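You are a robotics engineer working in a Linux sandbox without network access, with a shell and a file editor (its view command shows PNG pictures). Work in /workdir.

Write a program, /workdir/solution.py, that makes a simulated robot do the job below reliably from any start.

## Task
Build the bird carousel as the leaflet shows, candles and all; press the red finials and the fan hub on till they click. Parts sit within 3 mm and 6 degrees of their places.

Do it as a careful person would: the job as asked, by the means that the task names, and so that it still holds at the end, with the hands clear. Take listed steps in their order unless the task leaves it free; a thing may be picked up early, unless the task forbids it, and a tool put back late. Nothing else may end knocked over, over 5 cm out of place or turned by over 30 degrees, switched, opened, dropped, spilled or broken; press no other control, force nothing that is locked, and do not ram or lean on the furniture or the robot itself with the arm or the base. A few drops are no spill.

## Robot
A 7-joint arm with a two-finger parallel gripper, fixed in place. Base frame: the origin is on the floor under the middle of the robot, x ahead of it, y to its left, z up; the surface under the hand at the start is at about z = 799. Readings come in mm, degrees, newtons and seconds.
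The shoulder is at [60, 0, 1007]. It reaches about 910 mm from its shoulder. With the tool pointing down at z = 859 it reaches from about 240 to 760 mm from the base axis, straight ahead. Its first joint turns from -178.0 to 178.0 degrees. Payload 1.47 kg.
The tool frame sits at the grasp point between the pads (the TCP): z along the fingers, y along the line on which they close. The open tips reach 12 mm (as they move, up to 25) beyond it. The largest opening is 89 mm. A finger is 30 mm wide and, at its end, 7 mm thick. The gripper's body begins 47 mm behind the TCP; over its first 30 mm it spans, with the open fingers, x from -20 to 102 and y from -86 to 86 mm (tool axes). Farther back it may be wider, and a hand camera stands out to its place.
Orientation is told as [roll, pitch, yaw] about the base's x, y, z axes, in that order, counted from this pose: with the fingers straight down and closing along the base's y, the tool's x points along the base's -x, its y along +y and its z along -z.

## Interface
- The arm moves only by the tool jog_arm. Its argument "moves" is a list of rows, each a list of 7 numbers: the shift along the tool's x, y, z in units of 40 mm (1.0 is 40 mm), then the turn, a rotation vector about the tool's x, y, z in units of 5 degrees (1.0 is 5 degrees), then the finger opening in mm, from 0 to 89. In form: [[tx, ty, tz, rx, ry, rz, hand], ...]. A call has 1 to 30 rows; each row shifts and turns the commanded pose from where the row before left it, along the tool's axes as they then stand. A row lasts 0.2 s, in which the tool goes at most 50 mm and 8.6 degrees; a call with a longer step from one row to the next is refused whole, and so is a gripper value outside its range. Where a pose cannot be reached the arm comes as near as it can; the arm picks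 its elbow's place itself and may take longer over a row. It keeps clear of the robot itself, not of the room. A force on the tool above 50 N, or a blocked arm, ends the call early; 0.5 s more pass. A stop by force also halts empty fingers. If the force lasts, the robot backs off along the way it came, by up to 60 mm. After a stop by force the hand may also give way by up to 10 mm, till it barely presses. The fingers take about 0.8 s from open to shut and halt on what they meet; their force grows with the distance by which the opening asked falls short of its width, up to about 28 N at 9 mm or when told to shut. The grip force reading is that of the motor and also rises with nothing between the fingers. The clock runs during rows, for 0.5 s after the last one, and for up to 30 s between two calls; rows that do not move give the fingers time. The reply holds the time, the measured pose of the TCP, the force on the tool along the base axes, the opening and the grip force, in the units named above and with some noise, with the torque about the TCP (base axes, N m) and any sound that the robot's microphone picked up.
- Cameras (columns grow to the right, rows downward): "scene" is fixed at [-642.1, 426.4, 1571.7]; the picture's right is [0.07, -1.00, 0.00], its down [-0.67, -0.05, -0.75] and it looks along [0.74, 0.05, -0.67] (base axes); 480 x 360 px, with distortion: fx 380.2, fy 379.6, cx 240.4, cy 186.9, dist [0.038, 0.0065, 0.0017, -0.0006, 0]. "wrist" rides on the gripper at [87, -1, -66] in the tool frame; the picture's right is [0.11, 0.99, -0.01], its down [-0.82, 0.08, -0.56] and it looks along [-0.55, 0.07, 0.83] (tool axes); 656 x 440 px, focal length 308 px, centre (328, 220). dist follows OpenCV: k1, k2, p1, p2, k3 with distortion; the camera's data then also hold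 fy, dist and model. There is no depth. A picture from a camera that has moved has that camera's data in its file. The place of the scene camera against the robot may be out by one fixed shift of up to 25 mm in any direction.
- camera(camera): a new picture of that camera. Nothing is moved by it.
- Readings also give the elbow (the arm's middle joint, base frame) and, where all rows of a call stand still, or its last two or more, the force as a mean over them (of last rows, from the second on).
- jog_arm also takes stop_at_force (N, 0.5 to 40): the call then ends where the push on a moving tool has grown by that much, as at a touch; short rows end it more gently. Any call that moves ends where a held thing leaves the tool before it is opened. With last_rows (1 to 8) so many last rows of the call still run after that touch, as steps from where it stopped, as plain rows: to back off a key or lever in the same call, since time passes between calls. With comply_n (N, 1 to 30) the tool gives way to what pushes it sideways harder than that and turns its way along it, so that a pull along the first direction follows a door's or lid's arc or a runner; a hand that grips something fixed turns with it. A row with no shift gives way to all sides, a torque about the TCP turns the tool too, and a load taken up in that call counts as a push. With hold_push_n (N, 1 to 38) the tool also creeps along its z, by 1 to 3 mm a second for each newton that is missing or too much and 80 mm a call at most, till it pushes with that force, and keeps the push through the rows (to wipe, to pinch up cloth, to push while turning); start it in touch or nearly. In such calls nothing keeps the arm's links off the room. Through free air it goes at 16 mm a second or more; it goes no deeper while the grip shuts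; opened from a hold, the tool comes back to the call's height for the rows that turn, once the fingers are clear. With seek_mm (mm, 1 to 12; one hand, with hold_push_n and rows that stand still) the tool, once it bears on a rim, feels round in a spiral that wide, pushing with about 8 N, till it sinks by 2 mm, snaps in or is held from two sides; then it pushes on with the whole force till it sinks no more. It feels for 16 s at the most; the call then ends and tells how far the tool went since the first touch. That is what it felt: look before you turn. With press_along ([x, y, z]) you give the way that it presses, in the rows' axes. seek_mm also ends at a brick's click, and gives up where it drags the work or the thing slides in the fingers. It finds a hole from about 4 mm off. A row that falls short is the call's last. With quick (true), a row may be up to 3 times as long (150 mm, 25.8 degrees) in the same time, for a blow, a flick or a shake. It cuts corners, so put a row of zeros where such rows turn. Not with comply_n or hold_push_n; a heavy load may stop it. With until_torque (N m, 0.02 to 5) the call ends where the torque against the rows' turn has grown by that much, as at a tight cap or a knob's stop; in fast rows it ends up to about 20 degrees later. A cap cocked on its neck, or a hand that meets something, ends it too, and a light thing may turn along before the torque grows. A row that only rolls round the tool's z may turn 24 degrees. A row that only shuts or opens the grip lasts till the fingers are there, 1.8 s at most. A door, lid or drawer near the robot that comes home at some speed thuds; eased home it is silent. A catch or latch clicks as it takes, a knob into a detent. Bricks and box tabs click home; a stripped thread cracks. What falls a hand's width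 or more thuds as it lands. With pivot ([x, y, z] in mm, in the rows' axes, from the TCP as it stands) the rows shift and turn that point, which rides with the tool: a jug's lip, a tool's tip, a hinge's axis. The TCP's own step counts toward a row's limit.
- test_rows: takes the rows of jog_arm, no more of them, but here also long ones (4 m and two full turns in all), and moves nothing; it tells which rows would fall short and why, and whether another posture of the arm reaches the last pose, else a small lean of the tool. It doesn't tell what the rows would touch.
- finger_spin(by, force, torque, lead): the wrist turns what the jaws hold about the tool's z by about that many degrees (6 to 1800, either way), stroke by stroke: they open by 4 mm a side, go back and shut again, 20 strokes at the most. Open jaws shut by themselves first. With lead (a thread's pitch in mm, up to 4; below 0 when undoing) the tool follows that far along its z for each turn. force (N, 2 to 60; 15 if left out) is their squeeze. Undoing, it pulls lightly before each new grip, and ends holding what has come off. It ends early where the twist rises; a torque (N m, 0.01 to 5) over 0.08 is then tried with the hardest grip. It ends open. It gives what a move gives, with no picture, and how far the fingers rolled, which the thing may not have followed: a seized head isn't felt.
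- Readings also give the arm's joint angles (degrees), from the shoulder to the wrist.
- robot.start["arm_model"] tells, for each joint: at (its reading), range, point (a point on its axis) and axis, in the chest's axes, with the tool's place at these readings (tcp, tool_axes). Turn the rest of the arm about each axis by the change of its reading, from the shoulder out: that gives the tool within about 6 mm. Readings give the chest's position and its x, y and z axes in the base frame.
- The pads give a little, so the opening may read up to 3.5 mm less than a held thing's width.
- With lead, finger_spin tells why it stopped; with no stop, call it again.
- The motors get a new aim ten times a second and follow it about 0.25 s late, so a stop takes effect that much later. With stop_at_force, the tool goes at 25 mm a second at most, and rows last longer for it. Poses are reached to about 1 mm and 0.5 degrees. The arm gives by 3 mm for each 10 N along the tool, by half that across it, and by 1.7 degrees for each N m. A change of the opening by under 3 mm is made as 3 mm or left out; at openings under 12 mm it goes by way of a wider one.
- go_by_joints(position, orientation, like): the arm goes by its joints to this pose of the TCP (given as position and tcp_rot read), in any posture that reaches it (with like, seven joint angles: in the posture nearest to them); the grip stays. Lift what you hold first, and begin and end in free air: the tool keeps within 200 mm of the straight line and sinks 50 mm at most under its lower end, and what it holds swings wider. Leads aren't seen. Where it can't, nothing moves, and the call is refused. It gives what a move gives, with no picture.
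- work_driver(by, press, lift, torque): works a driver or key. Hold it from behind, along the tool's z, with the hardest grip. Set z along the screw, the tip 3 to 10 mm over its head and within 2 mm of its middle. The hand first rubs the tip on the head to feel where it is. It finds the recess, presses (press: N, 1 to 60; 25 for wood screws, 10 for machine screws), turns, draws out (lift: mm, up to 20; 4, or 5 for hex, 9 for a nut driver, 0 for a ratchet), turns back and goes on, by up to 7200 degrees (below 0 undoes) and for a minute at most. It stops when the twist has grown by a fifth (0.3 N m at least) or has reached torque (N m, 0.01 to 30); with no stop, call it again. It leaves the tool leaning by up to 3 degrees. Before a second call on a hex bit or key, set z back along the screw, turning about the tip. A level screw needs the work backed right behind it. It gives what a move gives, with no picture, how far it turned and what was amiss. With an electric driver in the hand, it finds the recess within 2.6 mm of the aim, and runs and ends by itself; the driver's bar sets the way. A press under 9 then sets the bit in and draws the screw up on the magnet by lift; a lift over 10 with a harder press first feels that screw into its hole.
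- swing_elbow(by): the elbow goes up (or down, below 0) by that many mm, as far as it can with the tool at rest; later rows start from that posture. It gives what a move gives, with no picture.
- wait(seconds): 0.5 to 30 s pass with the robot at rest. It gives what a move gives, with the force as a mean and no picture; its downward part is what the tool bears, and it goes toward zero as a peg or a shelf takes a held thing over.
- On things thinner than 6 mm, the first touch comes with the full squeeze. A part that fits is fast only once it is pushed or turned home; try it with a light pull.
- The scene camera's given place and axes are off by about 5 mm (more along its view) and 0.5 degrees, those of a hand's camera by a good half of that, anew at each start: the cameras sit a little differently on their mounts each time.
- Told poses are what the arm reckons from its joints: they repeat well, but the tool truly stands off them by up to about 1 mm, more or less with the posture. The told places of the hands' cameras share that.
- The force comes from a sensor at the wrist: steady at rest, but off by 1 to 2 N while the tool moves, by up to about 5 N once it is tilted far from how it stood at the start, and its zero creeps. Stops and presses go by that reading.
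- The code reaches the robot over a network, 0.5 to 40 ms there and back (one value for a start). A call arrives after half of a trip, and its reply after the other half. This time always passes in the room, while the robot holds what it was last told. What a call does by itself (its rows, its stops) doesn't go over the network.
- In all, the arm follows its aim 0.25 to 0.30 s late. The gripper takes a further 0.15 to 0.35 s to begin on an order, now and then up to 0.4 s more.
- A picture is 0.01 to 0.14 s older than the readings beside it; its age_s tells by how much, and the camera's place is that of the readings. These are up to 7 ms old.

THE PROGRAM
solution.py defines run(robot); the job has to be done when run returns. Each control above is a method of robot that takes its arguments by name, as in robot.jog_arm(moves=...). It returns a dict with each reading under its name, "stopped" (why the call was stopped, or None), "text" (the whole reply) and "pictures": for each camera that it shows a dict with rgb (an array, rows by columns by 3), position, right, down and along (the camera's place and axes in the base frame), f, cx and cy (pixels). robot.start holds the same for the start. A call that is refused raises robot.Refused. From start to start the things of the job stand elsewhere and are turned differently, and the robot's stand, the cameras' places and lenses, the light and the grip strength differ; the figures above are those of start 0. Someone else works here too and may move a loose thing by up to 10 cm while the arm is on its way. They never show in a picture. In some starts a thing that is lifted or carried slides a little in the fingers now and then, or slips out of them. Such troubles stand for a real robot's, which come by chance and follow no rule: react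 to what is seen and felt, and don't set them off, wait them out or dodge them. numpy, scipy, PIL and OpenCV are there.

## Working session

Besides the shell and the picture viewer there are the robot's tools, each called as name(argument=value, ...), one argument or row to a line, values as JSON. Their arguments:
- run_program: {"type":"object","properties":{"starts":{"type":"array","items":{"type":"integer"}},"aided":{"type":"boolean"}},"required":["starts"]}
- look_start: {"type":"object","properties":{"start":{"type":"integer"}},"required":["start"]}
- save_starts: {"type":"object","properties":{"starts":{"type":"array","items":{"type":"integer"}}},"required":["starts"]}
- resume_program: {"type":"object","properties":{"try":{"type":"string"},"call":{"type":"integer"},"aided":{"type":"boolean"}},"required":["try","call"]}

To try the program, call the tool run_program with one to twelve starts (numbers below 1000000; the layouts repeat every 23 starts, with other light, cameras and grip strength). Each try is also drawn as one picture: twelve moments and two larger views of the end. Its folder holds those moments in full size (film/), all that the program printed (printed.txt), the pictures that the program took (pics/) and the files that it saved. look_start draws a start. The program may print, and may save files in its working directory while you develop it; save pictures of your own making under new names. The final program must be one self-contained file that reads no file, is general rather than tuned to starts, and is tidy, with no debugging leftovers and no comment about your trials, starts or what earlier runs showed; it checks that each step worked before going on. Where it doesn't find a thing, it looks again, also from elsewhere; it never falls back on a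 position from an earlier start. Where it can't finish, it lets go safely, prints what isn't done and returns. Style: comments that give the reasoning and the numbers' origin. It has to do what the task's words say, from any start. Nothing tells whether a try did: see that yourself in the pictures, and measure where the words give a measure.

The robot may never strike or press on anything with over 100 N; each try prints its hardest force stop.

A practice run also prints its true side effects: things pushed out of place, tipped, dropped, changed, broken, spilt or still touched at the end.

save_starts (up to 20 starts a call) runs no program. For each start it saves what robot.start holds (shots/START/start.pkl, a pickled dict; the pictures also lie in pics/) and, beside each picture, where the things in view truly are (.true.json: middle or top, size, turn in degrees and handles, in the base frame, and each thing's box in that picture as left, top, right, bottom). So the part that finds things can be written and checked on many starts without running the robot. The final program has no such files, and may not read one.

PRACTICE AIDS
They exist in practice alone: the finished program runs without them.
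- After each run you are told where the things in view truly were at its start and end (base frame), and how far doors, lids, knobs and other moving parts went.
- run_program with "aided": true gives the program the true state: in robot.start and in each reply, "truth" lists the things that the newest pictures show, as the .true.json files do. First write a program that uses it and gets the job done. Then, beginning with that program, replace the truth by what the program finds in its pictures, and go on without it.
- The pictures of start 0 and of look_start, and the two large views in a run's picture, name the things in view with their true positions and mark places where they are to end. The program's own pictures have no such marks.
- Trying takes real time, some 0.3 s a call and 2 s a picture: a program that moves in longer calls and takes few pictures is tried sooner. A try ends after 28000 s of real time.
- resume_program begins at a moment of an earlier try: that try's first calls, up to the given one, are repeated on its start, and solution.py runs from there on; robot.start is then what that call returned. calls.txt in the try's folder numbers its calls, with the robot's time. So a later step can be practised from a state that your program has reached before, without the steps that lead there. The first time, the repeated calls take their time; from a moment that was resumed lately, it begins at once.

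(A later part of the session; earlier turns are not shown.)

```bash
cd /workdir && cat src/e_arm.py src/f_plan.py
```

```text
# ---------------------------------------------------------------------------------------------
# The arm
# ---------------------------------------------------------------------------------------------

FINGERS_DOWN = np.diag([-1.0, 1, -1])           # the tool's axes at roll, pitch and yaw 0


class Trouble(Exception):
    """A step did not work out; the caller looks again and decides how to go on."""


class Kinematics:
    """The arm's own model, for judging poses before going there."""

    def __init__(self, start):
        model, chest = start['arm_model'], pose(np.transpose(start['chest axes']), start['chest position'])
        self.zero, self.limits = np.array(model['at']), np.transpose(model['range'])
        self.points, self.axes = apply(chest, model['point']), unit(model['axis'] @ chest[:3, :3].T)
        self.crosses = np.cross(np.eye(3), self.axes[:, None])
        self.tool = chest @ frame(model['tool_axes'][2], model['tool_axes'][0], model['tcp'])
        self.shoulder = self.points[0]

    def forward(self, joints):
        """For rows of joint angles: the tool poses, a point on each joint's axis, and the axes."""
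        turned = np.radians(joints - self.zero)[..., None, None]
        chain = np.tile(np.eye(4), (len(joints), 7, 1, 1))
        chain[..., :3, :3] += np.sin(turned) * self.crosses + (1 - np.cos(turned)) * (self.crosses @ self.crosses)
        chain[..., :3, 3] = self.points - (chain[..., :3, :3] @ self.points[..., None])[..., 0]
        for j in range(1, 7):
            chain[:, j] = chain[:, j - 1] @ chain[:, j]
        points, axes = ((chain[..., :3, :3] @ v[..., None])[..., 0] for v in (self.points, self.axes))
        return chain[:, 6] @ self.tool, points + chain[..., :3, 3], axes

    def solve(self, tools, seeds):
        """Joint angles for each tool pose, and whether they reach it. The third joint keeps its seed."""
        tools, joints = np.asarray(tools), np.zeros((len(tools), 7)) + seeds
        for _ in range(30):
            now, points, axes = self.forward(joints)
            # Lengths are scaled by 300 mm, about one link, to weigh as much as radians.
            error = np.c_[(tools - now)[:, :3, 3] / 300,
                          Rotation.from_matrix(tools[:, :3, :3] @ now[:, :3, :3].swapaxes(1, 2)).as_rotvec()]
            J = np.concatenate([np.cross(axes, now[:, None, :3, 3] - points) / 300, axes], 2)
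            J[:, 2] = 0
            step = np.degrees(J @ np.linalg.solve(J.swapaxes(1, 2) @ J + 1e-3 * np.eye(6), error[..., None]))[..., 0]
            step *= 25 / np.maximum(np.abs(step).max(1, keepdims=True), 25)
            before, joints = joints, np.clip(joints + step, self.limits[0] + 6, self.limits[1] - 6)
            if np.abs(joints - before).max() < 0.05:
                break
        return joints, norm(error) < 0.004

    def strain(self, joints):
        """A cost for coming near a joint's limit, a straight elbow or a straight wrist."""
        spare = np.minimum(joints - self.limits[0], self.limits[1] - joints)
        near = np.concatenate([spare / 25, joints[..., 3:4] / 40, np.abs(joints[..., 5:6]) / 20], -1)
        return 4 * np.sum(np.clip(1 - near, 0, 1) ** 2, -1) + np.clip(np.abs(joints[..., 4]) - 90, 0, 90) / 90

    def follow(self, tools):
        """The easiest posture that reaches each of a few nearby poses: (cost, joints for each)."""
        facing = bearing(apply(tools[0], -250 * Z) - self.shoulder)
        seeds = [(facing, 0, 0, 100, 0, 70, roll) for roll in (-115, 0, 115)]
        firsts, reached = self.solve([tools[0]] * 3, seeds)
        best = np.inf, None
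        for first in np.unique(firsts[reached].round(), axis=0):
            joints, reached = self.solve(tools, first)
            if reached.all() and np.abs(joints - first).max() < 70 and self.strain(joints).max() < best[0]:
                best = self.strain(joints).max(), joints
        return best


class Arm:
    """The robot's controls, in terms of poses. `tool` is the measured pose, `aim` the commanded one."""

    def __init__(self, robot):
        self.robot, self.opening, self.clicks = robot, WIDE_OPEN, 0
        self.note(robot.start)
        self.aim, self.mount, self.pictures = self.tool, np.eye(4), 0
        self.picture()

    def note(self, reply):
        rotation = Rotation.from_euler('xyz', reply['tcp_rot'], degrees=True).as_matrix() @ FINGERS_DOWN
        self.tool, self.joints = pose(rotation, reply['position']), np.array(reply['joint angles'])
        self.gap = reply['finger_gap']
        self.clicks += 'click' in reply['text']
        return reply['stopped']

    def picture(self):
        """A picture of the hand camera. Its told place on the tool is kept as a running mean."""
        picture = self.robot.camera(camera='wrist')['pictures']['wrist']
        self.pictures += 1
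        self.mount = between(self.mount, inv(self.tool) @ told_camera(picture), 1 / self.pictures)
        return picture

    def jog(self, *path, step=30, rest=0, **options):
        """Move in straight lines through the poses, `step` mm a row. Returns why it stopped, if it did."""
        marks = [self.aim]
        for there in path:
            distance, degrees = apart(marks[-1], there)
            count = 1 + int(max(distance / step, degrees / 6))
            marks += [between(marks[-1], there, k / count) for k in range(1, count + 1)]
        marks += marks[-1:] * rest
        steps = [inv(a) @ b for a, b in zip(marks, marks[1:])]
        rows = [np.r_[T[:3, 3] / 40, np.degrees(rotvec(T)) / 5, self.opening].tolist() for T in steps]
        for k in range(0, len(rows), 30):
            stopped = self.note(self.robot.jog_arm(moves=rows[k:k + 30], **options))
            if stopped:
                self.aim = self.tool
                return stopped
        self.aim = marks[-1] if max(apart(self.tool, marks[-1])) < 2 else self.tool
        return None

    def move(self, *path, step=30):
        """Like jog, where nothing should be in the way; it ends at rest."""
        stopped = self.jog(*path, step=step, rest=1)
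        if not stopped and max(apart(self.tool, path[-1])) > 2:
            stopped = self.jog(path[-1], step=step, rest=1)
        if stopped or max(apart(self.tool, path[-1])) > 2:
            raise Trouble(stopped or 'the arm fell short of a pose')

    def swing_to(self, tool, joints):
        angles = Rotation.from_matrix(tool[:3, :3] @ FINGERS_DOWN).as_euler('xyz', degrees=True)
        try:
            stopped = self.note(self.robot.go_by_joints(position=tool[:3, 3].tolist(), orientation=angles.tolist(),
                                                        like=joints.tolist())) or self.jog(rest=1)
        except self.robot.Refused as refusal:
            stopped = str(refusal)
        self.aim = self.tool
        if stopped:
            raise Trouble(stopped)

    def line_up(self, tool, point):
        """Go to a pose so that `point` (in the tool frame) is within about 0.3 mm of its place.

        The arm's aim moves in steps of 1 mm and 0.5 degrees, coarser than a peg's play; a step of
        lean about the TCP makes up for the fraction of a millimetre.
        """
        self.move(tool, step=8)
        target = apply(tool, point)
        for _ in range(2):
            if norm((target - apply(self.tool, point))[:2]) < 0.35:
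                break
            options = []
            for a, b in itertools.product((-0.5, 0, 0.5), repeat=2):
                T = about(self.tool[:3, 3], turn(X, a) @ turn(Y, b)) @ self.tool
                miss = target - apply(T, point)
                options.append((norm((miss - miss.round())[:2]) + 0.15 * apart(T, tool)[1], shift(miss.round()) @ T))
            self.aim = self.tool        # so that the rows are those whole steps
            self.move(cheapest(options))

    def grip(self, opening):
        self.opening = float(np.clip(opening, 0, WIDE_OPEN))
        self.jog(rest=3)


# ---------------------------------------------------------------------------------------------
# Planning: which grasp, and which way, leave the hand enough room
# ---------------------------------------------------------------------------------------------

Grasp = collections.namedtuple('Grasp', 'pose width cost')                  # the tool's pose in the part's frame
Place = collections.namedtuple('Place', 'pose cost seat', defaults=(0, None))       # a pose for the part
Visit = collections.namedtuple('Visit', 'cost place opening stops joints')  # stops: there, behind it, above it
Plan = collections.namedtuple('Plan', 'cost grasp take give')

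# Where a part may be pinched: (point, closing axis, width, how far the tips should reach past it, cost).
PINCHES = {
    'turntable': [(146.5 * Z, Y, 5.9, 6, 0), (115 * Z, Y, 5.9, 10, 1), (74 * Z, Y, 14.8, 10, 0.5)],
    'bird': [(X + 22 * Z, Y, 16.8, 9, 0)],
    'candle': [(42 * Z, Y, 12.8, 12, 0)],
    'pillar': [(98 * Z, Y, 15.8, 18, 0), (75 * Z, Y, 15.8, 12, 0.5)],
    'bridge': [(24 * X + 8 * Z, Y, 22, 6, 0), (38 * X + 8 * Z, Y, 22, 6, 1)],
    'finial': [(10 * Z, Y, 18.6, 7, 0)],
    'hub': [(11 * Z, Y, 48, 8, 0)],
    'vane': [(15.5 * X + 10 * Z, Y, 9.7, 8, 0)]}
# Further pinches, good only for turning a part over: beak to tail, top to underside, or by the peg.
TURNING_PINCHES = {
    'bird': [(0.6 * X + 31 * Z, unit((43, 0, 8)), 43.8, 6, 1)],
    'bridge': [(5.5 * Z + y * Y, Z, 11, 6, 1) for y in (-7, 7)],
    'vane': [(-10 * Z, X, 5.6, 6, 0)] + [(20 * X + y * Y + 6.15 * Z, Z, 12.3, 5, 1) for y in (-3, 3)]}
# The turns about its z that leave a part the same to the fingers.
ROUND = range(0, 360, 15)
SAME_TO_HOLD = {'bird': (0,), 'bridge': (0, 180), 'vane': (0,)}

# Clearances at which the hand's boxes (plate, rib, knuckle, links, camera, housing, housing, wrist)
# and a carried part are comfortable. The farther from the tips, the less exactly they are known.
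COMFORT = np.array([3.5, 4, 7, 9, 12, 14, 20, 25, 12])
TOO_TIGHT = 0.2         # share of those clearances below which a pose is ruled out
BACK_OFF = 65           # the hand looks at a part from this far behind the grasp
LIFT = 45               # clears the pegs of the rack and the board three times over


def grasps_for(shape, pinches, scale):
    """Every way of laying the pads over the pinch points that keeps the rest of the hand off the part."""
    grasps = []
    for point, axis, width, depth, cost in pinches:
        # Less than 3 mm inside a pad's edge, a rounded part is squeezed out.
        for side, pitch, deep, along in itertools.product((1, -1), ROUND, {depth, (depth + 3) / 2, 3}, range(-12, 13, 6)):
            z = apply(turn(axis, pitch), np.cross(axis, X if axis[0] == 0 else Y))
            T = frame(z, np.cross(side * axis, z), point * scale) @ shift((along, 0, deep - tip_reach(width * scale)))
            if Room(shape.points, -np.inf).spare(T, width * scale + 1.2) > 0.1:
                grasps.append(Grasp(T, width * scale, cost + 3.5 * (1 - deep / depth) ** 2 + (along / 10) ** 2))
    return grasps


def squeeze(spare):
    """The cost of having only this share of the comfortable clearances."""
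    return np.where(spare > TOO_TIGHT, 1.2 / np.clip(spare, TOO_TIGHT, 1.5) - 0.8, np.inf)


class Room:
    """The table and a cloud of points that the hand must keep clear of."""

    def __init__(self, points, table):
        self.points, self.table = points, table

    def near(self, point, radius):
        return Room(self.points[norm(self.points - point) < radius], self.table)

    def heights(self, tools, low, high):
        """How far each box in the tool frame stays above the table, for one tool pose or many."""
        up = tools[..., 2, :3].copy()
        up[..., 1] = -np.abs(up[..., 1])        # the boxes stand for whichever finger is lower
        return up @ (low + high).T / 2 - np.abs(up) @ (high - low).T / 2 + tools[..., 2, 3:] - self.table

    def spare(self, tool, opening, load=None):
        """The hand's least clearance as a share of what is comfortable; `load` is a box in the tool frame."""
        low, high = hand_boxes(opening, load)
        gaps = self.heights(tool, low, high)
        if gaps.min() > 0:
            x, y, z = np.float32(apply(inv(tool), self.points).T)
            y = np.abs(y)       # the hand is the same on both sides

            def outside(a, b):
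                return np.max([a[0] - x, x - b[0], a[1] - y, y - b[1], a[2] - z, z - b[2]], 0)

            close = outside(low.min(0), high.max(0)) < 45
            x, y, z = x[close], y[close], z[close]
            gaps = np.minimum(gaps, outside(low.T[..., None], high.T[..., None]).min(1, initial=np.inf))
        return np.min(gaps / COMFORT[:len(gaps)])

    def tightness(self, tools, opening):
        """A cost for the tightest of these poses; infinite if the hand would touch something."""
        least = 1.5
        for tool in tools:
            least = min(least, self.spare(tool, opening))
            if least < TOO_TIGHT:
                break
        return squeeze(least)

    def clears_arm(self, links):
        """Whether the forearm and the wrist (at most 55 mm from their centre lines) stay clear."""
        spine = np.vstack([*np.linspace(links[:, 3], links[:, 4], 8), links[:, 6]])
        high = self.points[self.points[:, 2] > spine[:, 2].min() - 70]
        return spine[:, 2].min() > self.table + 75 and not np.any(cKDTree(spine).query(high)[0] < 70)


class Planner:
    """Weighs poses of the hand; `shunned` lists tool poses at which something has gone wrong."""

    def __init__(self, kinematics, room, shunned):
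        self.kinematics, self.room, self.shunned = kinematics, room, shunned

    def options(self, grasp, places):
        """The hundred cheapest (cost with the table's nearness, cost without, place, tool pose)."""
        tools = np.array([place.pose for place in places]) @ grasp.pose
        lean = angle(tools[:, :3, 2], -Z)
        costs = np.where(lean < 93, (lean / 50) ** 2, np.inf) + [place.cost for place in places]
        for other in self.shunned:
            costs += 3 * (norm((tools - other)[:, :3, 3]) < 30) * (np.abs(tools - other)[:, :3, :3].max((1, 2)) < 0.2)
        least = costs + squeeze(np.min(self.room.heights(tools, *hand_boxes(grasp.width + 4)) / COMFORT[:-1], 1))
        return [(least[k], costs[k], places[k], tools[k]) for k in np.argsort(least)[:100] if least[k] < np.inf]

    def visit(self, options, openings, rise, limit=np.inf):
        """The best of the options, or None. The hand must be free both along its fingers and up by `rise`."""
        ranked = []
        for least, cost, place, tool in options:
            if least >= limit:
                break
            if cost + self.room.tightness([tool], openings[0]) >= limit:
                continue
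            room = self.room.near(apply(tool, -150 * Z), 300)
            way = [tool @ shift(-back * Z) for back in (0, 15, 35, BACK_OFF)]
            tight = room.tightness(way + [shift(up * Z) @ tool for up in (20, LIFT, rise)], openings[0])
            if cost + tight < limit:
                # Wider jaws forgive more, so take the widest that costs little room.
                opening = max(o for o in openings if o == openings[0] or room.tightness(way, o) < tight + 0.3)
                stops = [tool, way[-1], shift(rise * Z) @ tool]
                ranked.append(Visit(cost + tight + 0.3 * (opening == openings[0]), place, opening, stops, None))
        best = None
        for option in sorted(ranked, key=lambda visit: visit.cost):
            if option.cost >= limit:
                break
            strain, joints = self.kinematics.follow(option.stops)
            if option.cost + strain < limit and self.room.clears_arm(self.kinematics.forward(joints)[1]):
                best = option._replace(cost=option.cost + strain, joints=joints)
                limit = best.cost - 0.2
        return best

    def to_give(self, grasp, places, rise, limit=np.inf):
        return self.visit(self.options(grasp, places), grasp.width + np.array([4, 8]), rise, limit)

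    def plan(self, grasps, starts, goals, rise):
        """A good Plan for bringing a part from one of the starts to one of the goals, or None."""
        ranked = []
        for grasp in grasps:
            takes = self.options(grasp, starts)
            gives = takes and self.options(grasp, goals)
            if gives:
                ranked.append((grasp.cost + takes[0][0] + gives[0][0], gives[0][0], grasp, takes))
        best, limit = None, 40
        for least, least_give, grasp, takes in sorted(ranked, key=lambda entry: entry[0]):
            if least >= limit:
                break
            take = self.visit(takes, grasp.width + np.array([5, 10, 18]), LIFT, limit - grasp.cost - least_give)
            give = take and self.to_give(grasp, goals, rise, limit - grasp.cost - take.cost)
            if give:
                best = Plan(grasp.cost + take.cost + give.cost, grasp, take, give)
                limit = 0.85 * best.cost - 0.2      # only a clearly better plan is worth more search
        return best

    def raised(self, tool, joints, level):
        """The pose above `tool` at the given height, drawn towards the robot if need be, and its joints."""
        inward = unit((self.kinematics.shoulder - tool[:3, 3]) * (1, 1, 0))
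        up = max(level - tool[2, 3], 0)
        tools = [shift(up * (Z + pull * inward)) @ tool for pull in (0, 0.3, 0.6, 1, -0.5)]
        solved, reached = self.kinematics.solve(tools, joints)
        strain = np.where(reached, self.kinematics.strain(solved), np.inf) + np.arange(5)
        return (tools[strain.argmin()], solved[strain.argmin()]) if reached.any() else (tool, joints)

    def route(self, start, end, opening, load):
        """The lowest clear way between two (tool, joints): straight up, across by the joints, straight down."""
        high = Room(self.room.points + 25 * Z, self.room.table + 25)
        for level in self.room.table + np.arange(100, 501, 40):
            (first, a), (last, b) = self.raised(*start, level), self.raised(*end, level)
            joints = np.linspace(a, b, 3 + int(np.max(np.abs(b - a) / (2, 2, 3, 2, 4, 4, 8))))
            tools, links, _ = self.kinematics.forward(joints)
            ramps = [between(*ramp, t) for ramp in ((start[0], first), (end[0], last)) for t in (0.3, 0.5, 0.75)]
            if (all(high.spare(tool, opening, load) > 1.2 for tool in tools) and self.room.clears_arm(links)
                    and all(self.room.spare(tool, opening) > 0.1 for tool in ramps)):
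                # go_by_joints refuses a way that strays far from the straight line, so long arcs are split.
                sag = min(first[2, 3], last[2, 3]) - tools[:, 2, 3].min()
                pieces = 1 + int(max(np.abs(b - a)[:6].max() / 75, sag / 35))
                marks = np.linspace(0, len(joints) - 1, pieces + 1).astype(int)[1:-1]
                return first, [(tools[k], joints[k]) for k in marks] + [(last, b)]
        raise Trouble('there is no clear way for the arm')
```

```bash
cd /workdir && cat src/g_bench.py src/h_job.py
```

```text
# ---------------------------------------------------------------------------------------------
# The bench: what is where, and moving about and looking without touching anything
# ---------------------------------------------------------------------------------------------

PARTS = {'turntable': 1, 'bird': 2, 'candle': 4, 'pillar': 2, 'bridge': 1, 'finial': 2, 'hub': 1, 'vane': 6}
TOLD_TABLE = 799        # from the robot's description; the true height is within 10 mm of it
RECOGNISED = 0.42       # real parts match on 45 to 90 % of their contour, look-alikes on under 40 %
# How far a part may be off in its seat, by the play of its pegs and the arm's own error of about
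# half a millimetre: (mm sideways, mm up, degrees of lean, degrees of turn).
PLAY = {'base': (0.7, 0.4, 0.05, 0.4), 'turntable': (0.5, 0.3, 1, 4), 'bird': (0.5, 0.3, 0.5, 4),
        'candle': (0.4, 0.3, 1, 0), 'pillar': (0.4, 0.3, 0.3, 0), 'bridge': (0.7, 0.4, 0.2, 0.5),
        'finial': (0.7, 0.4, 0.3, 0), 'hub': (1.2, 0.4, 0.4, 4), 'vane': (0.5, 0.4, 4, 3)}
# (radius, bearing) from the shoulder of overlapping views from above, covering the arm's side of the table.
SURVEY = [(400, b) for b in (-5, 20, 45, 70, 95)] + [(600, b) for b in (85, 66, 47, 28, 9, -10)] + [(520, -26)]


class Bench:
    def __init__(self, robot):
        self.arm, self.kinematics = Arm(robot), Kinematics(robot.start)
        self.mount_error, self.table, self.scale = np.eye(4), TOLD_TABLE, 1.0
        self.shapes, self.bodies, self.built, self.clutter = {}, [], [], np.zeros((0, 3))
        self.base = self.edge = self.held = None
        self.hold = self.first_hold = None      # the held part's pose in the tool frame, now and when it was taken
        self.overview, self.shunned = [], []
        self.column = self.kinematics.shoulder + Shape([lathe([(65, -250), (65, 60)])]).skin(15)[0]

    def all_of(self, kind):
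        return [body for body in self.bodies if body.kind == kind]

    def loose(self, kind):
        return [body for body in self.all_of(kind) if body not in self.built]

    def besides(self, *parts):
        return [body for body in self.bodies if body not in (*parts, self.held)]

    def on_table(self, point):
        return np.array([point[0], point[1], self.table])

    def planner(self, *ignored):
        points = [self.clutter, self.column] + [body.points for body in self.besides(*ignored)]
        return Planner(self.kinematics, Room(np.vstack(points), self.table), self.shunned)

    def look(self):
        picture = self.arm.picture()
        tool = told_camera(picture) @ inv(self.arm.mount)
        return View(picture, tool, self.arm.gap, self.mount_error, self.held and self.held.moved(tool @ self.hold))

    def aiming(self, target, distance, side, lean):
        """The tool pose that centres a target, with the camera on the given side (a bearing) of the hand.

        At a `lean` of 0 the fingers point straight down, at 33 the camera does.
        """
        T = turn(Z, side + 180) @ pose(FINGERS_DOWN) @ turn(Y, lean) @ pose(self.arm.mount[:3, :3])
        return shift(target - distance * T[:3, 2]) @ T @ inv(self.arm.mount)

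    def load(self):
        """The box round the held part, in the tool frame."""
        if self.held is None:
            return None
        corners = apply(self.hold, self.held.shape.corners)
        corners = np.vstack([corners, corners * (1, -1, 1)])
        return corners.min(0), corners.max(0)

    def travel(self, tool, joints):
        arm = self.arm
        first, stops = self.planner().route((arm.tool, arm.joints), (tool, joints), max(arm.opening, arm.gap), self.load())
        if apart(arm.tool, first)[0] > 2:
            arm.move(first)
        for stop in stops:
            arm.swing_to(*stop)
        arm.move(tool)

    def look_at(self, target, distance, sides, leans):
        """A picture from the handiest of the given directions that leaves room, or None."""
        planner, options = self.planner(), []
        for side, lean in itertools.product(sides, leans):
            tool = self.aiming(target, distance, side, lean)
            if planner.room.spare(tool, self.arm.opening, self.load()) > 1.5:
                strain, joints = self.kinematics.follow([tool])
                if strain < 1.5:
                    options.append((strain + np.abs(joints[0] - self.arm.joints).max() / 100, (tool, joints[0])))
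        if not options:
            return None
        self.travel(*cheapest(options))
        return self.look()

    def come_to(self, tool, joints):
        """Go to a pose by way of one beside it; the two pictures together tell depth."""
        room, options = self.planner().room, []
        for offset in ((0, 70, -25), (0, -70, -25), (0, 80, -70), (0, -80, -70), (-60, 0, -50), (0, 0, -50)):
            beside = tool @ shift(offset)
            (solved,), (reached,) = self.kinematics.solve([beside], joints)
            spare = min(room.spare(between(tool, beside, t), self.arm.opening, self.load()) for t in (0.3, 0.6, 1))
            if reached and spare > 0.8 and np.abs(solved - joints).max() < 50:
                options.append((self.kinematics.strain(solved) + len(options) / 4 - beside[2, 3] / 200, (beside, solved)))
        if not options:
            self.travel(tool, joints)
            return [self.look()]
        self.travel(*cheapest(options))
        first = self.look()
        self.arm.move(tool)
        return [first, self.look()]

    def overlook(self):
        """Picture the whole table from 400 mm up, where the fingers clear all that stands on it."""
        arm, foot = self.arm, self.on_table(self.kinematics.shoulder)
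        arm.move(self.planner().raised(arm.tool, arm.joints, self.table + 330)[0])
        arm.opening, self.overview = WIDE_OPEN, []
        for radius, side in SURVEY:
            tool = frame(-Z, heading(side + 90), foot + radius * heading(side) + 400 * Z) @ turn(Z, 180) @ inv(arm.mount)
            if not self.overview:
                arm.swing_to(tool, self.kinematics.follow([tool])[1][0])
            arm.move(tool, step=45)
            self.overview.append(self.look())
        return self.atlas()

    def atlas(self):
        return Atlas(self.overview, self.on_table(self.kinematics.shoulder) + 380 * heading(40), 600)

    def calibrate(self, T, scale, views):
        T, self.scale, self.mount_error, match = calibrate(T, scale, views)
        if match < 0.3:
            raise Trouble('the base was not found')
        self.table = T[2, 3]
        self.shapes = {kind: Shape(solids, self.scale) for kind, solids in SOLIDS.items()}
        self.base = Body('base', self.shapes['base'], T)
        self.bodies, self.built = [self.base], [self.base]
        for view in self.overview + views:
            view.correct(self.mount_error)
        self.edge = find_table_edge(self.overview, T[:3, 3], self.on_table(self.kinematics.shoulder))

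    def survey(self):
        """Find the base, calibrate the camera on it, then find the parts and the clutter."""
        atlas = self.overlook()
        T, scale = find_base(self.overview, atlas.middle, 400)
        views = nearest_views(self.overview, T[:3, 3], 6)
        self.calibrate(T, scale, views)
        # The camera's place on the hand shows only when the hand turns and leans about a fixed thing.
        self.clutter = find_clutter(self.overview, self.edge, self.bodies)
        self.add_found(('turntable', 'candle', 'pillar'))
        facing, views = bearing(T[:3, 3] - self.kinematics.shoulder), views[:3]
        for side, lean in ((-130, 0), (-85, -15), (-45, 15), (0, -20), (45, 15), (85, -15), (130, 0)):
            for distance in (185, 230, 280):
                view = self.look_at(self.base.middle, distance, [facing + side], (lean,))
                if view:
                    views.append(view)
                    break
        self.calibrate(self.base.pose, self.scale, views)
        self.find_loose()

    def add_found(self, kinds):
        whole = self.atlas()
        for kind in kinds:
            # Planks and furniture look much like the boards, so these are sought round what stands in them.
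            lead = {'pillar': ('candle',), 'rack': ('candle', 'pillar'), 'board': ('vane',)}.get(kind, ())
            places = [body.pose[:3, 3] for name in lead for body in self.loose(name) if body.pose[2, 2] > 0.99]
            atlas = Atlas(self.overview, self.on_table(np.mean(places, 0)), 110) if places else whole
            missing = PARTS.get(kind, 1) - len(self.all_of(kind))
            if missing:
                found = search(kind, self.shapes[kind], USUAL_RESTS[kind], missing, atlas, self.bodies)
                self.bodies += [body for score, body in found if score > RECOGNISED]

    def find_loose(self):
        """Find all that is not built in yet afresh, in the overview."""
        self.bodies = list(self.built)
        self.add_found((*PARTS, 'rack', 'board'))
        self.clutter = find_clutter(self.overview, self.edge, self.bodies)

    def find_near(self, kind, place, radius):
        """Look down on a patch from three sides for a part that lies there in any way; add it if it is there."""
        place = self.on_table(place)
        views = [self.look_at(place + 60 * heading(side), 210 + radius / 2, range(0, 360, 30), (33, 10))
                 for side in (0, 120, 240)]
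        atlas = Atlas([view for view in views if view] or self.overview, place, radius)
        for score, body in search(kind, self.shapes[kind], all_rests(kind), 1, atlas, self.bodies):
            if score > RECOGNISED:
                self.bodies.append(body)
                self.clutter = self.clutter[cKDTree(body.points).query(self.clutter)[0] > 20]
                return body
        return None

    def refit(self, body, views):
        """Correct a body's pose from close-ups. Returns whether it is still there."""
        yaw = 0 if body.kind in ('candle', 'pillar', 'finial') and body.pose[2, 2] > 0.9 else 8
        lean, rise = PLAY[body.kind][2], 3 if body.kind == 'vane' else 0.3
        freedoms = [((4, rise, lean, yaw), shift(body.middle))]
        if body in self.built:
            freedoms.insert(0, (PLAY[body.kind], body.pose))
        for (side, rise, lean, yaw), axes in freedoms:
            T, match = fit(body, views, self.besides(body), (side, side, rise, lean, lean, yaw), axes,
                           (4 + side, 4, 3, 2, 1.3, 1, 1))
            if match > RECOGNISED:
                self.carry(body, T)
                return True
        return False

    def carry(self, body, T):
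        """Move a body to pose T, and all that is built on it along with it."""
        for other in self.built:
            if other.parent is body:
                self.carry(other, T @ inv(body.pose) @ other.pose)
        body.pose = T

    def find_pins(self, turntable, views):
        """Turn the turntable's pose so that its pins lie on the two opposite spots that differ most from the disc."""
        circle = apply(turntable.pose, [apply(turn(Z, a), PINS[0] + (PIN_TOP - 4) * Z) * self.scale for a in range(360)])
        spindle = Body('spindle', Shape([lathe([(10, 0), (10, 90), (6, SPINDLE_TOP + 4)])], self.scale), turntable.pose)
        odd = np.zeros(360)
        for view in views:
            colours, clear = sample(view.lab, view.project(circle)[None])[0], view.shows(circle)
            for body in self.besides(turntable) + view.in_front + [spindle]:
                clear &= ~body.hides(view.eye, circle)
            clear = ndimage.minimum_filter(clear, 9, mode='wrap')
            odd += np.minimum(norm(colours - ndimage.median_filter(colours, (45, 1), mode='wrap')), 20) * clear
        yaw = np.argmax(ndimage.gaussian_filter(odd[:180] + odd[180:], 3, mode='wrap'))
        turntable.pose = turntable.pose @ turn(Z, wrap(yaw, 180))

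    def find_spin(self, turntable, views):
        """Follow the turntable, which spins at a touch, by the birds and vanes that ride on it."""
        riders = [body for body in self.built if body.kind in ('bird', 'vane')]
        if not riders:
            return self.find_pins(turntable, views)

        def match(yaw):
            motion = turntable.pose @ turn(Z, yaw) @ inv(turntable.pose)
            return np.mean([sweep(body.moved(motion @ body.pose), views, lattice(1.1, 1)).max() for body in riders])

        near = max(range(-12, 13, 2), key=match)
        far = max(range(-180, 180, 4), key=match)
        return self.carry(turntable, turntable.pose @ turn(Z, far if match(far) > match(near) + 0.1 else near))

    def refit_carousel(self, views):
        seen = self.refit(self.base, views)
        for body in self.built:
            if body.kind == 'turntable':
                self.find_spin(body, views)
        return seen

    def slide_guess(self, part, view):
        return part.pose

    def refit_held(self, view):
        """See how the part sits in the fingers: it can slide and swivel only in the plane of the pads."""
        part, pads = self.held.moved(view.tool @ self.first_hold), view.tool @ shift(15 * Z)
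        view.in_front.pop()
        T, match = fit(part, [view], self.besides(), (0.4, 0.7, 0.3, 0.3, 0.7, 0.5), pads)
        slid, better = fit(part, [view], self.besides(), (1.5, 0.7, 1.5, 0.3, 5, 0.5), pads,
                           (20, 14, 9, 6, 4, 3, 2, 1.3, 1, 1), self.slide_guess(part, view))
        # Depth shows poorly in one picture, so only a shift in the picture counts as a slide.
        if better > match + 0.03 and norm(view.project(part.moved(slid).points) - view.project(part.moved(T).points)).max() > 4:
            T, match = slid, better
            self.first_hold = inv(view.tool) @ T
        self.hold = inv(view.tool) @ T
        view.in_front.append(self.held.moved(T))
        return match


# ---------------------------------------------------------------------------------------------
# The job
# ---------------------------------------------------------------------------------------------

# For each kind: what it goes on, its places there, and how far it slides from the first touch to home.
BRIDGE_SEAT = SOCKET_TOP - PILLAR_FOOT + PILLAR_SHOULDER
SEATS = {
    'turntable': ('base', [shift(PLATE_TOP * Z)], SOCKET_TOP - PLATE_TOP),
    'bird': ('turntable', [shift(at + DISC_TOP * Z) @ turn(Z, bearing(at) + 90) for at in PINS], PIN_TOP - DISC_TOP),
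    'candle': ('base', [shift(at + PLATE_TOP * Z) for at in CUPS], SOCKET_TOP - PLATE_TOP),
    'pillar': ('base', [shift(at + (SOCKET_TOP - PILLAR_FOOT) * Z) for at in SOCKETS], PILLAR_FOOT),
    'bridge': ('base', [shift(BRIDGE_SEAT * Z)], PLATE_TOP + SPINDLE_TOP - BRIDGE_SEAT),
    'finial': ('bridge', [shift(at + BRIDGE_TOP * Z) for at in SOCKETS], PILLAR_TOP - PILLAR_SHOULDER - BRIDGE_TOP),
    'hub': ('turntable', [shift(COLLAR_TOP * Z)], SPINDLE_TOP - COLLAR_TOP),
    'vane': ('hub', [turn(Z, 60 * k) @ shift((HUB_HOLE, 0, HUB_TOP)) for k in range(6)], VANE_PEG)}
CLICKING = ('finial', 'hub')
# Where to try for a hole that is not where it was seen: rings a peg's play apart.
FEELING = [0 * X] * 2 + [heading(a) for a in range(0, 360, 60)] + [2 * heading(a) for a in range(0, 360, 36)]


class Job(Bench):
    # ----- Choosing

    def seats(self, kind, exact=True):
        """The places in the carousel that are still free for a kind, in every turn that will do."""
        on, seats, _ = SEATS[kind]
        taken = [body.pose[:3, 3] for body in self.built if body.kind == kind]
        places = []
        for parent, seat, yaw in itertools.product(self.built, seats, SAME_TO_HOLD.get(kind, ROUND)):
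            seat = pose(seat[:3, :3], seat[:3, 3] * self.scale) @ turn(Z, yaw)
            if parent.kind == on and all(norm((parent.pose @ seat)[:3, 3] - point) > 8 for point in taken):
                # Turntable and hub spin freely, but if the hand can, they go on as the leaflet draws them.
                unlike = exact and yaw % {'turntable': 180, 'hub': 60}.get(kind, 1) > 0
                places.append(Place(parent.pose @ seat, 5 * unlike, (parent, seat)))
        return places

    def entry(self, kind):
        return SEATS[kind][2] * self.scale

    def lay_bys(self, part):
        """Places on free table to let go of a part, the cheaper the more upright it will come to rest."""
        spots = self.on_table(self.kinematics.shoulder) + lattice(580, 20)
        spots = spots[(apply(inv(self.edge), spots)[:, 0] > 90) & np.any([view.shows(spots) for view in self.overview], 0)]
        free = cKDTree(self.planner(part).room.points[:, :2]).query(spots[:, :2])[0]
        downs = np.array([apply(turn(Z, yaw) @ turn(Y, tilt), Z) for tilt in range(0, 181, 8)
                          for yaw in np.linspace(0, 360, 1 + int(45 * heading(tilt)[1]), endpoint=False)])
        rests, falls = part.shape.topple(downs)
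        tilts = angle(rests, -Z)
        # The fingers jog it as they open, so it is judged by the worst that a few degrees can do, too.
        worst = np.max(tilts * (angle(downs[:, None], downs) < 10), 1)
        costs = (tilts + worst) / 10 + falls / 4
        return [Place(set_down(part.shape, turn(Z, yaw) @ inv(frame(-down, (1, 2, 3))), spots[free.argmax()]), cost)
                for down, cost in zip(downs, costs - costs.min()) if cost < 20 for yaw in range(0, 360, 45)]

    def plan(self, part):
        """A plan to bring the part to its place or, if it lies too awkwardly for that, to turn it over."""
        kind, planner = part.kind, self.planner(part)
        starts = [Place(part.pose @ turn(Z, yaw)) for yaw in SAME_TO_HOLD.get(kind, ROUND)]
        grasps = grasps_for(part.shape, PINCHES[kind], self.scale)
        return (planner.plan(grasps, starts, self.seats(kind, False), self.entry(kind) + 35)
                or planner.plan(grasps + grasps_for(part.shape, TURNING_PINCHES.get(kind, []), self.scale),
                                starts, self.lay_bys(part), LIFT))

    def choose(self, kind):
        """The part of a kind to take next and its plan."""
        def covered(part):
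            points = part.points
            others = np.vstack([body.points for body in self.besides(part) if body.kind in PARTS])
            distance, k = cKDTree(points[:, :2]).query(others[:, :2])
            return np.any((distance < 1) & (others[:, 2] > points[k, 2]))

        # What lies askew has few grasps, so it goes first, while the carousel still has the most room.
        options = []
        for part in sorted(self.loose(kind), key=lambda body: (covered(body), round(body.pose[2, 2], 1))):
            if kind == 'vane' and part.pose[2, 2] < 0.995:
                # From high up, a vane on its back can pass for one the right way up.
                self.bodies.remove(part)
                part = self.find_near(kind, part.middle, 30)
                if part is None:
                    raise Trouble('a vane is not where it was')
            plan = self.plan(part)
            if plan:
                options.append((plan.cost, (part, plan)))
                if plan.cost < 3 or part.pose[2, 2] < 0.995:
                    break
        if not options:
            raise Trouble(f'the hand cannot get at a {kind}')
        return cheapest(options)

    # ----- Handling

    def take(self, part, plan):
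        arm, visit = self.arm, plan.take
        arm.opening, on_part = visit.opening, inv(part.pose) @ visit.stops[0]
        views = self.come_to(visit.stops[1], visit.joints[1])
        if not self.refit(part, views):
            raise Trouble(f'a {part.kind} is not where it was')
        tool = part.pose @ on_part
        if part.kind == 'turntable':
            self.find_pins(part, views)
        self.shunned.append(tool)
        if arm.jog(tool, step=5, stop_at_force=6):
            raise Trouble(f'the hand met something on its way to a {part.kind}')
        arm.grip(plan.grasp.width - 10)         # the full squeeze comes at 9 mm under the width
        print('took', part.kind, 'gap', arm.gap, 'width %.1f' % plan.grasp.width, 'off', (inv(tool) @ arm.tool)[:3, 3])
        if abs(arm.gap - plan.grasp.width) > 2.5:
            arm.grip(visit.opening)
            raise Trouble(f'the fingers did not close on a {part.kind} as they should')
        self.shunned.pop()
        # Closing, the pads centre the part between them, but do not move it along them.
        self.held = part
        self.hold = self.first_hold = shift((inv(arm.tool) @ tool)[:3, 3] * (1, 0, 1)) @ inv(tool) @ part.pose
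        arm.move(shift(LIFT * Z) @ arm.aim, step=8)
        self.refit_held(self.look())

    def let_go(self, opening):
        arm, part = self.arm, self.held
        part.pose, self.held = arm.tool @ self.hold, None
        arm.grip(opening)
        arm.move(arm.aim @ shift(-BACK_OFF * Z), step=10)

    def visit_with_held(self, places, rise):
        return self.planner().to_give(Grasp(inv(self.hold), self.arm.gap, 0), places, rise)

    def set_aside(self):
        """Put the held part down on free table, and see how it has come to rest."""
        arm, part = self.arm, self.held
        visit = self.visit_with_held(self.lay_bys(part), LIFT)
        if visit is None:
            raise Trouble(f'there is no room to put a {part.kind} down')
        self.travel(visit.stops[2], visit.joints[2])
        arm.move(shift(8 * Z) @ visit.stops[0])
        arm.jog(visit.stops[0], step=1.2, stop_at_force=2)
        self.let_go(visit.opening)
        self.bodies.remove(part)
        if self.find_near(part.kind, part.middle, 60) is None:
            raise Trouble(f'a {part.kind} is not where it was put')

    def short_of(self, goal):
        """How far the held part still is above a pose."""
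        return (self.arm.tool @ self.hold - goal)[2, 3]

    def lower(self, aim, entry, force, enough):
        """Feel the held part into its hole; it begins to enter `entry` mm above the pose that aim() sees."""
        arm, goal = self.arm, aim([])
        for attempt, offset in enumerate(FEELING):
            arm.line_up(shift(offset) @ goal @ shift((entry + 3) * Z) @ inv(self.hold),
                        apply(self.hold, self.held.shape.low[2] * Z))
            tip = lambda: apply(arm.tool @ self.hold, self.held.shape.low[2] * Z) - apply(goal, self.held.shape.low[2] * Z)
            e0 = tip()
            stopped = arm.jog(shift(-(self.short_of(goal) + (force - 3) / 3) * Z) @ arm.aim, step=1.2, stop_at_force=force)
            print('lower', self.held.kind, attempt, offset[:2], 'before', e0, 'after', tip(), 'entry %.1f' % entry, bool(stopped))
            self.check_held()
            if self.short_of(goal) < enough:
                return goal
            arm.move(shift(round(entry + 3 - self.short_of(goal)) * Z) @ arm.aim)
            if attempt % 7 == 0:
                view = self.look()
                self.refit_held(view)
                goal = aim([view])
        raise Trouble(f'a {self.held.kind} did not find its hole')

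    def check_held(self):
        if self.held and self.arm.gap < self.arm.opening + 3:
            raise Trouble(f'a {self.held.kind} slipped out of the fingers')

    def push(self, forces, done):
        """Push down with each force in turn, until done() says so."""
        for force in forces:
            if done():
                break
            # Arm and pads give by about 0.5 mm a newton.
            stopped = self.arm.jog(shift(-(8 + force / 2) * Z) @ self.arm.aim, step=1.5, stop_at_force=force)
            print('push', force, bool(stopped), self.arm.tool[:3, 3], self.arm.clicks)
        return done()

    def give(self):
        """Put the held part into a free place of its kind. Returns False if this grasp does not allow it."""
        arm, part = self.arm, self.held
        entry = self.entry(part.kind)
        for _ in range(4):
            visit = self.visit_with_held(self.seats(part.kind), entry + 35)
            if visit is None:
                return False
            parent, seat = visit.place.seat
            views = self.come_to(visit.stops[2], visit.joints[2])
            self.refit_held(views[-1])
            self.refit_carousel(views)

            def aim(more):
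                if not self.refit(parent, views + more):
                    raise Trouble(f'the {parent.kind} is not where it was')
                return parent.pose @ seat

            if max(apart(aim([]) @ inv(self.hold), visit.stops[0])) < 5:
                break
        if part.kind == 'bridge':
            for body in self.all_of('turntable') + self.all_of('pillar'):
                self.refit(body, views)
            tops = [apply(body.pose, PILLAR_TOP * self.scale * Z) for body in self.all_of('pillar')]
            tip = apply(self.all_of('turntable')[0].pose, (SPINDLE_TOP - 6) * self.scale * Z)
            goal = parent.pose @ seat
            print('bridge', tip - goal[:3, 3], np.mean(tops, 0) - goal[:3, 3], wrap(bearing(tops[0] - tops[1]) - bearing(goal[:3, 0]), 180), norm(tops[0] - tops[1]) / self.scale)
            self.lower(lambda more: shift((tip - goal[:3, 3]) * (1, 1, 0) + 24 * self.scale * Z) @ goal, entry - 24 * self.scale, 3, 2)
            entry = 20 * self.scale
        clicks = arm.clicks
        goal = self.lower(aim, entry, 3 if part.kind in ('bird', 'vane') else 7, entry - 3.5)
        if part.kind in CLICKING:
            self.push((8, 15), lambda: arm.clicks > clicks)
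        else:
            self.push((6, 12), lambda: self.short_of(goal) < 1.2)
        print('short', self.short_of(goal))
        self.let_go(visit.opening)
        part.pose, part.parent = goal, parent
        self.built.append(part)
        view = self.look()
        self.refit_carousel([view])
        self.refit(parent, [view])
        self.refit(part, [view])
        if part.kind in CLICKING and arm.clicks == clicks:
            self.press(part)
        return True

    def press(self, part):
        """Press a part home with the shut fingertips, till it clicks."""
        arm, clicks = self.arm, self.arm.clicks
        tips = Grasp(frame(-Z, X, (part.shape.high[2] + tip_reach(0)) * Z), 0, 0)
        visit = self.planner(part).to_give(tips, [Place(part.pose @ turn(Z, yaw)) for yaw in ROUND], LIFT)
        arm.opening = 0
        views = self.come_to(visit.stops[2], visit.joints[2])
        self.refit(part, views)
        arm.move(shift(12 * Z) @ visit.stops[0])
        arm.jog(shift(-3 * Z) @ visit.stops[0], step=1.5, stop_at_force=3)
        print('press touch', (arm.tool - visit.stops[0])[:3, 3])
        self.push((20, 30, 40), lambda: arm.clicks > clicks)
        print('press end', (arm.tool - visit.stops[0])[:3, 3])
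        arm.move(visit.stops[2])
        self.refit(part, [self.look()])

    def build(self, snap):
        if self.base is None:
            self.survey()
        for kind, count in PARTS.items():
            while len(self.all_of(kind)) - len(self.loose(kind)) < count:
                snap(self)
                part, plan = self.choose(kind)
                self.take(part, plan)
                if not (plan.give.place.seat and self.give()):
                    self.set_aside()
```

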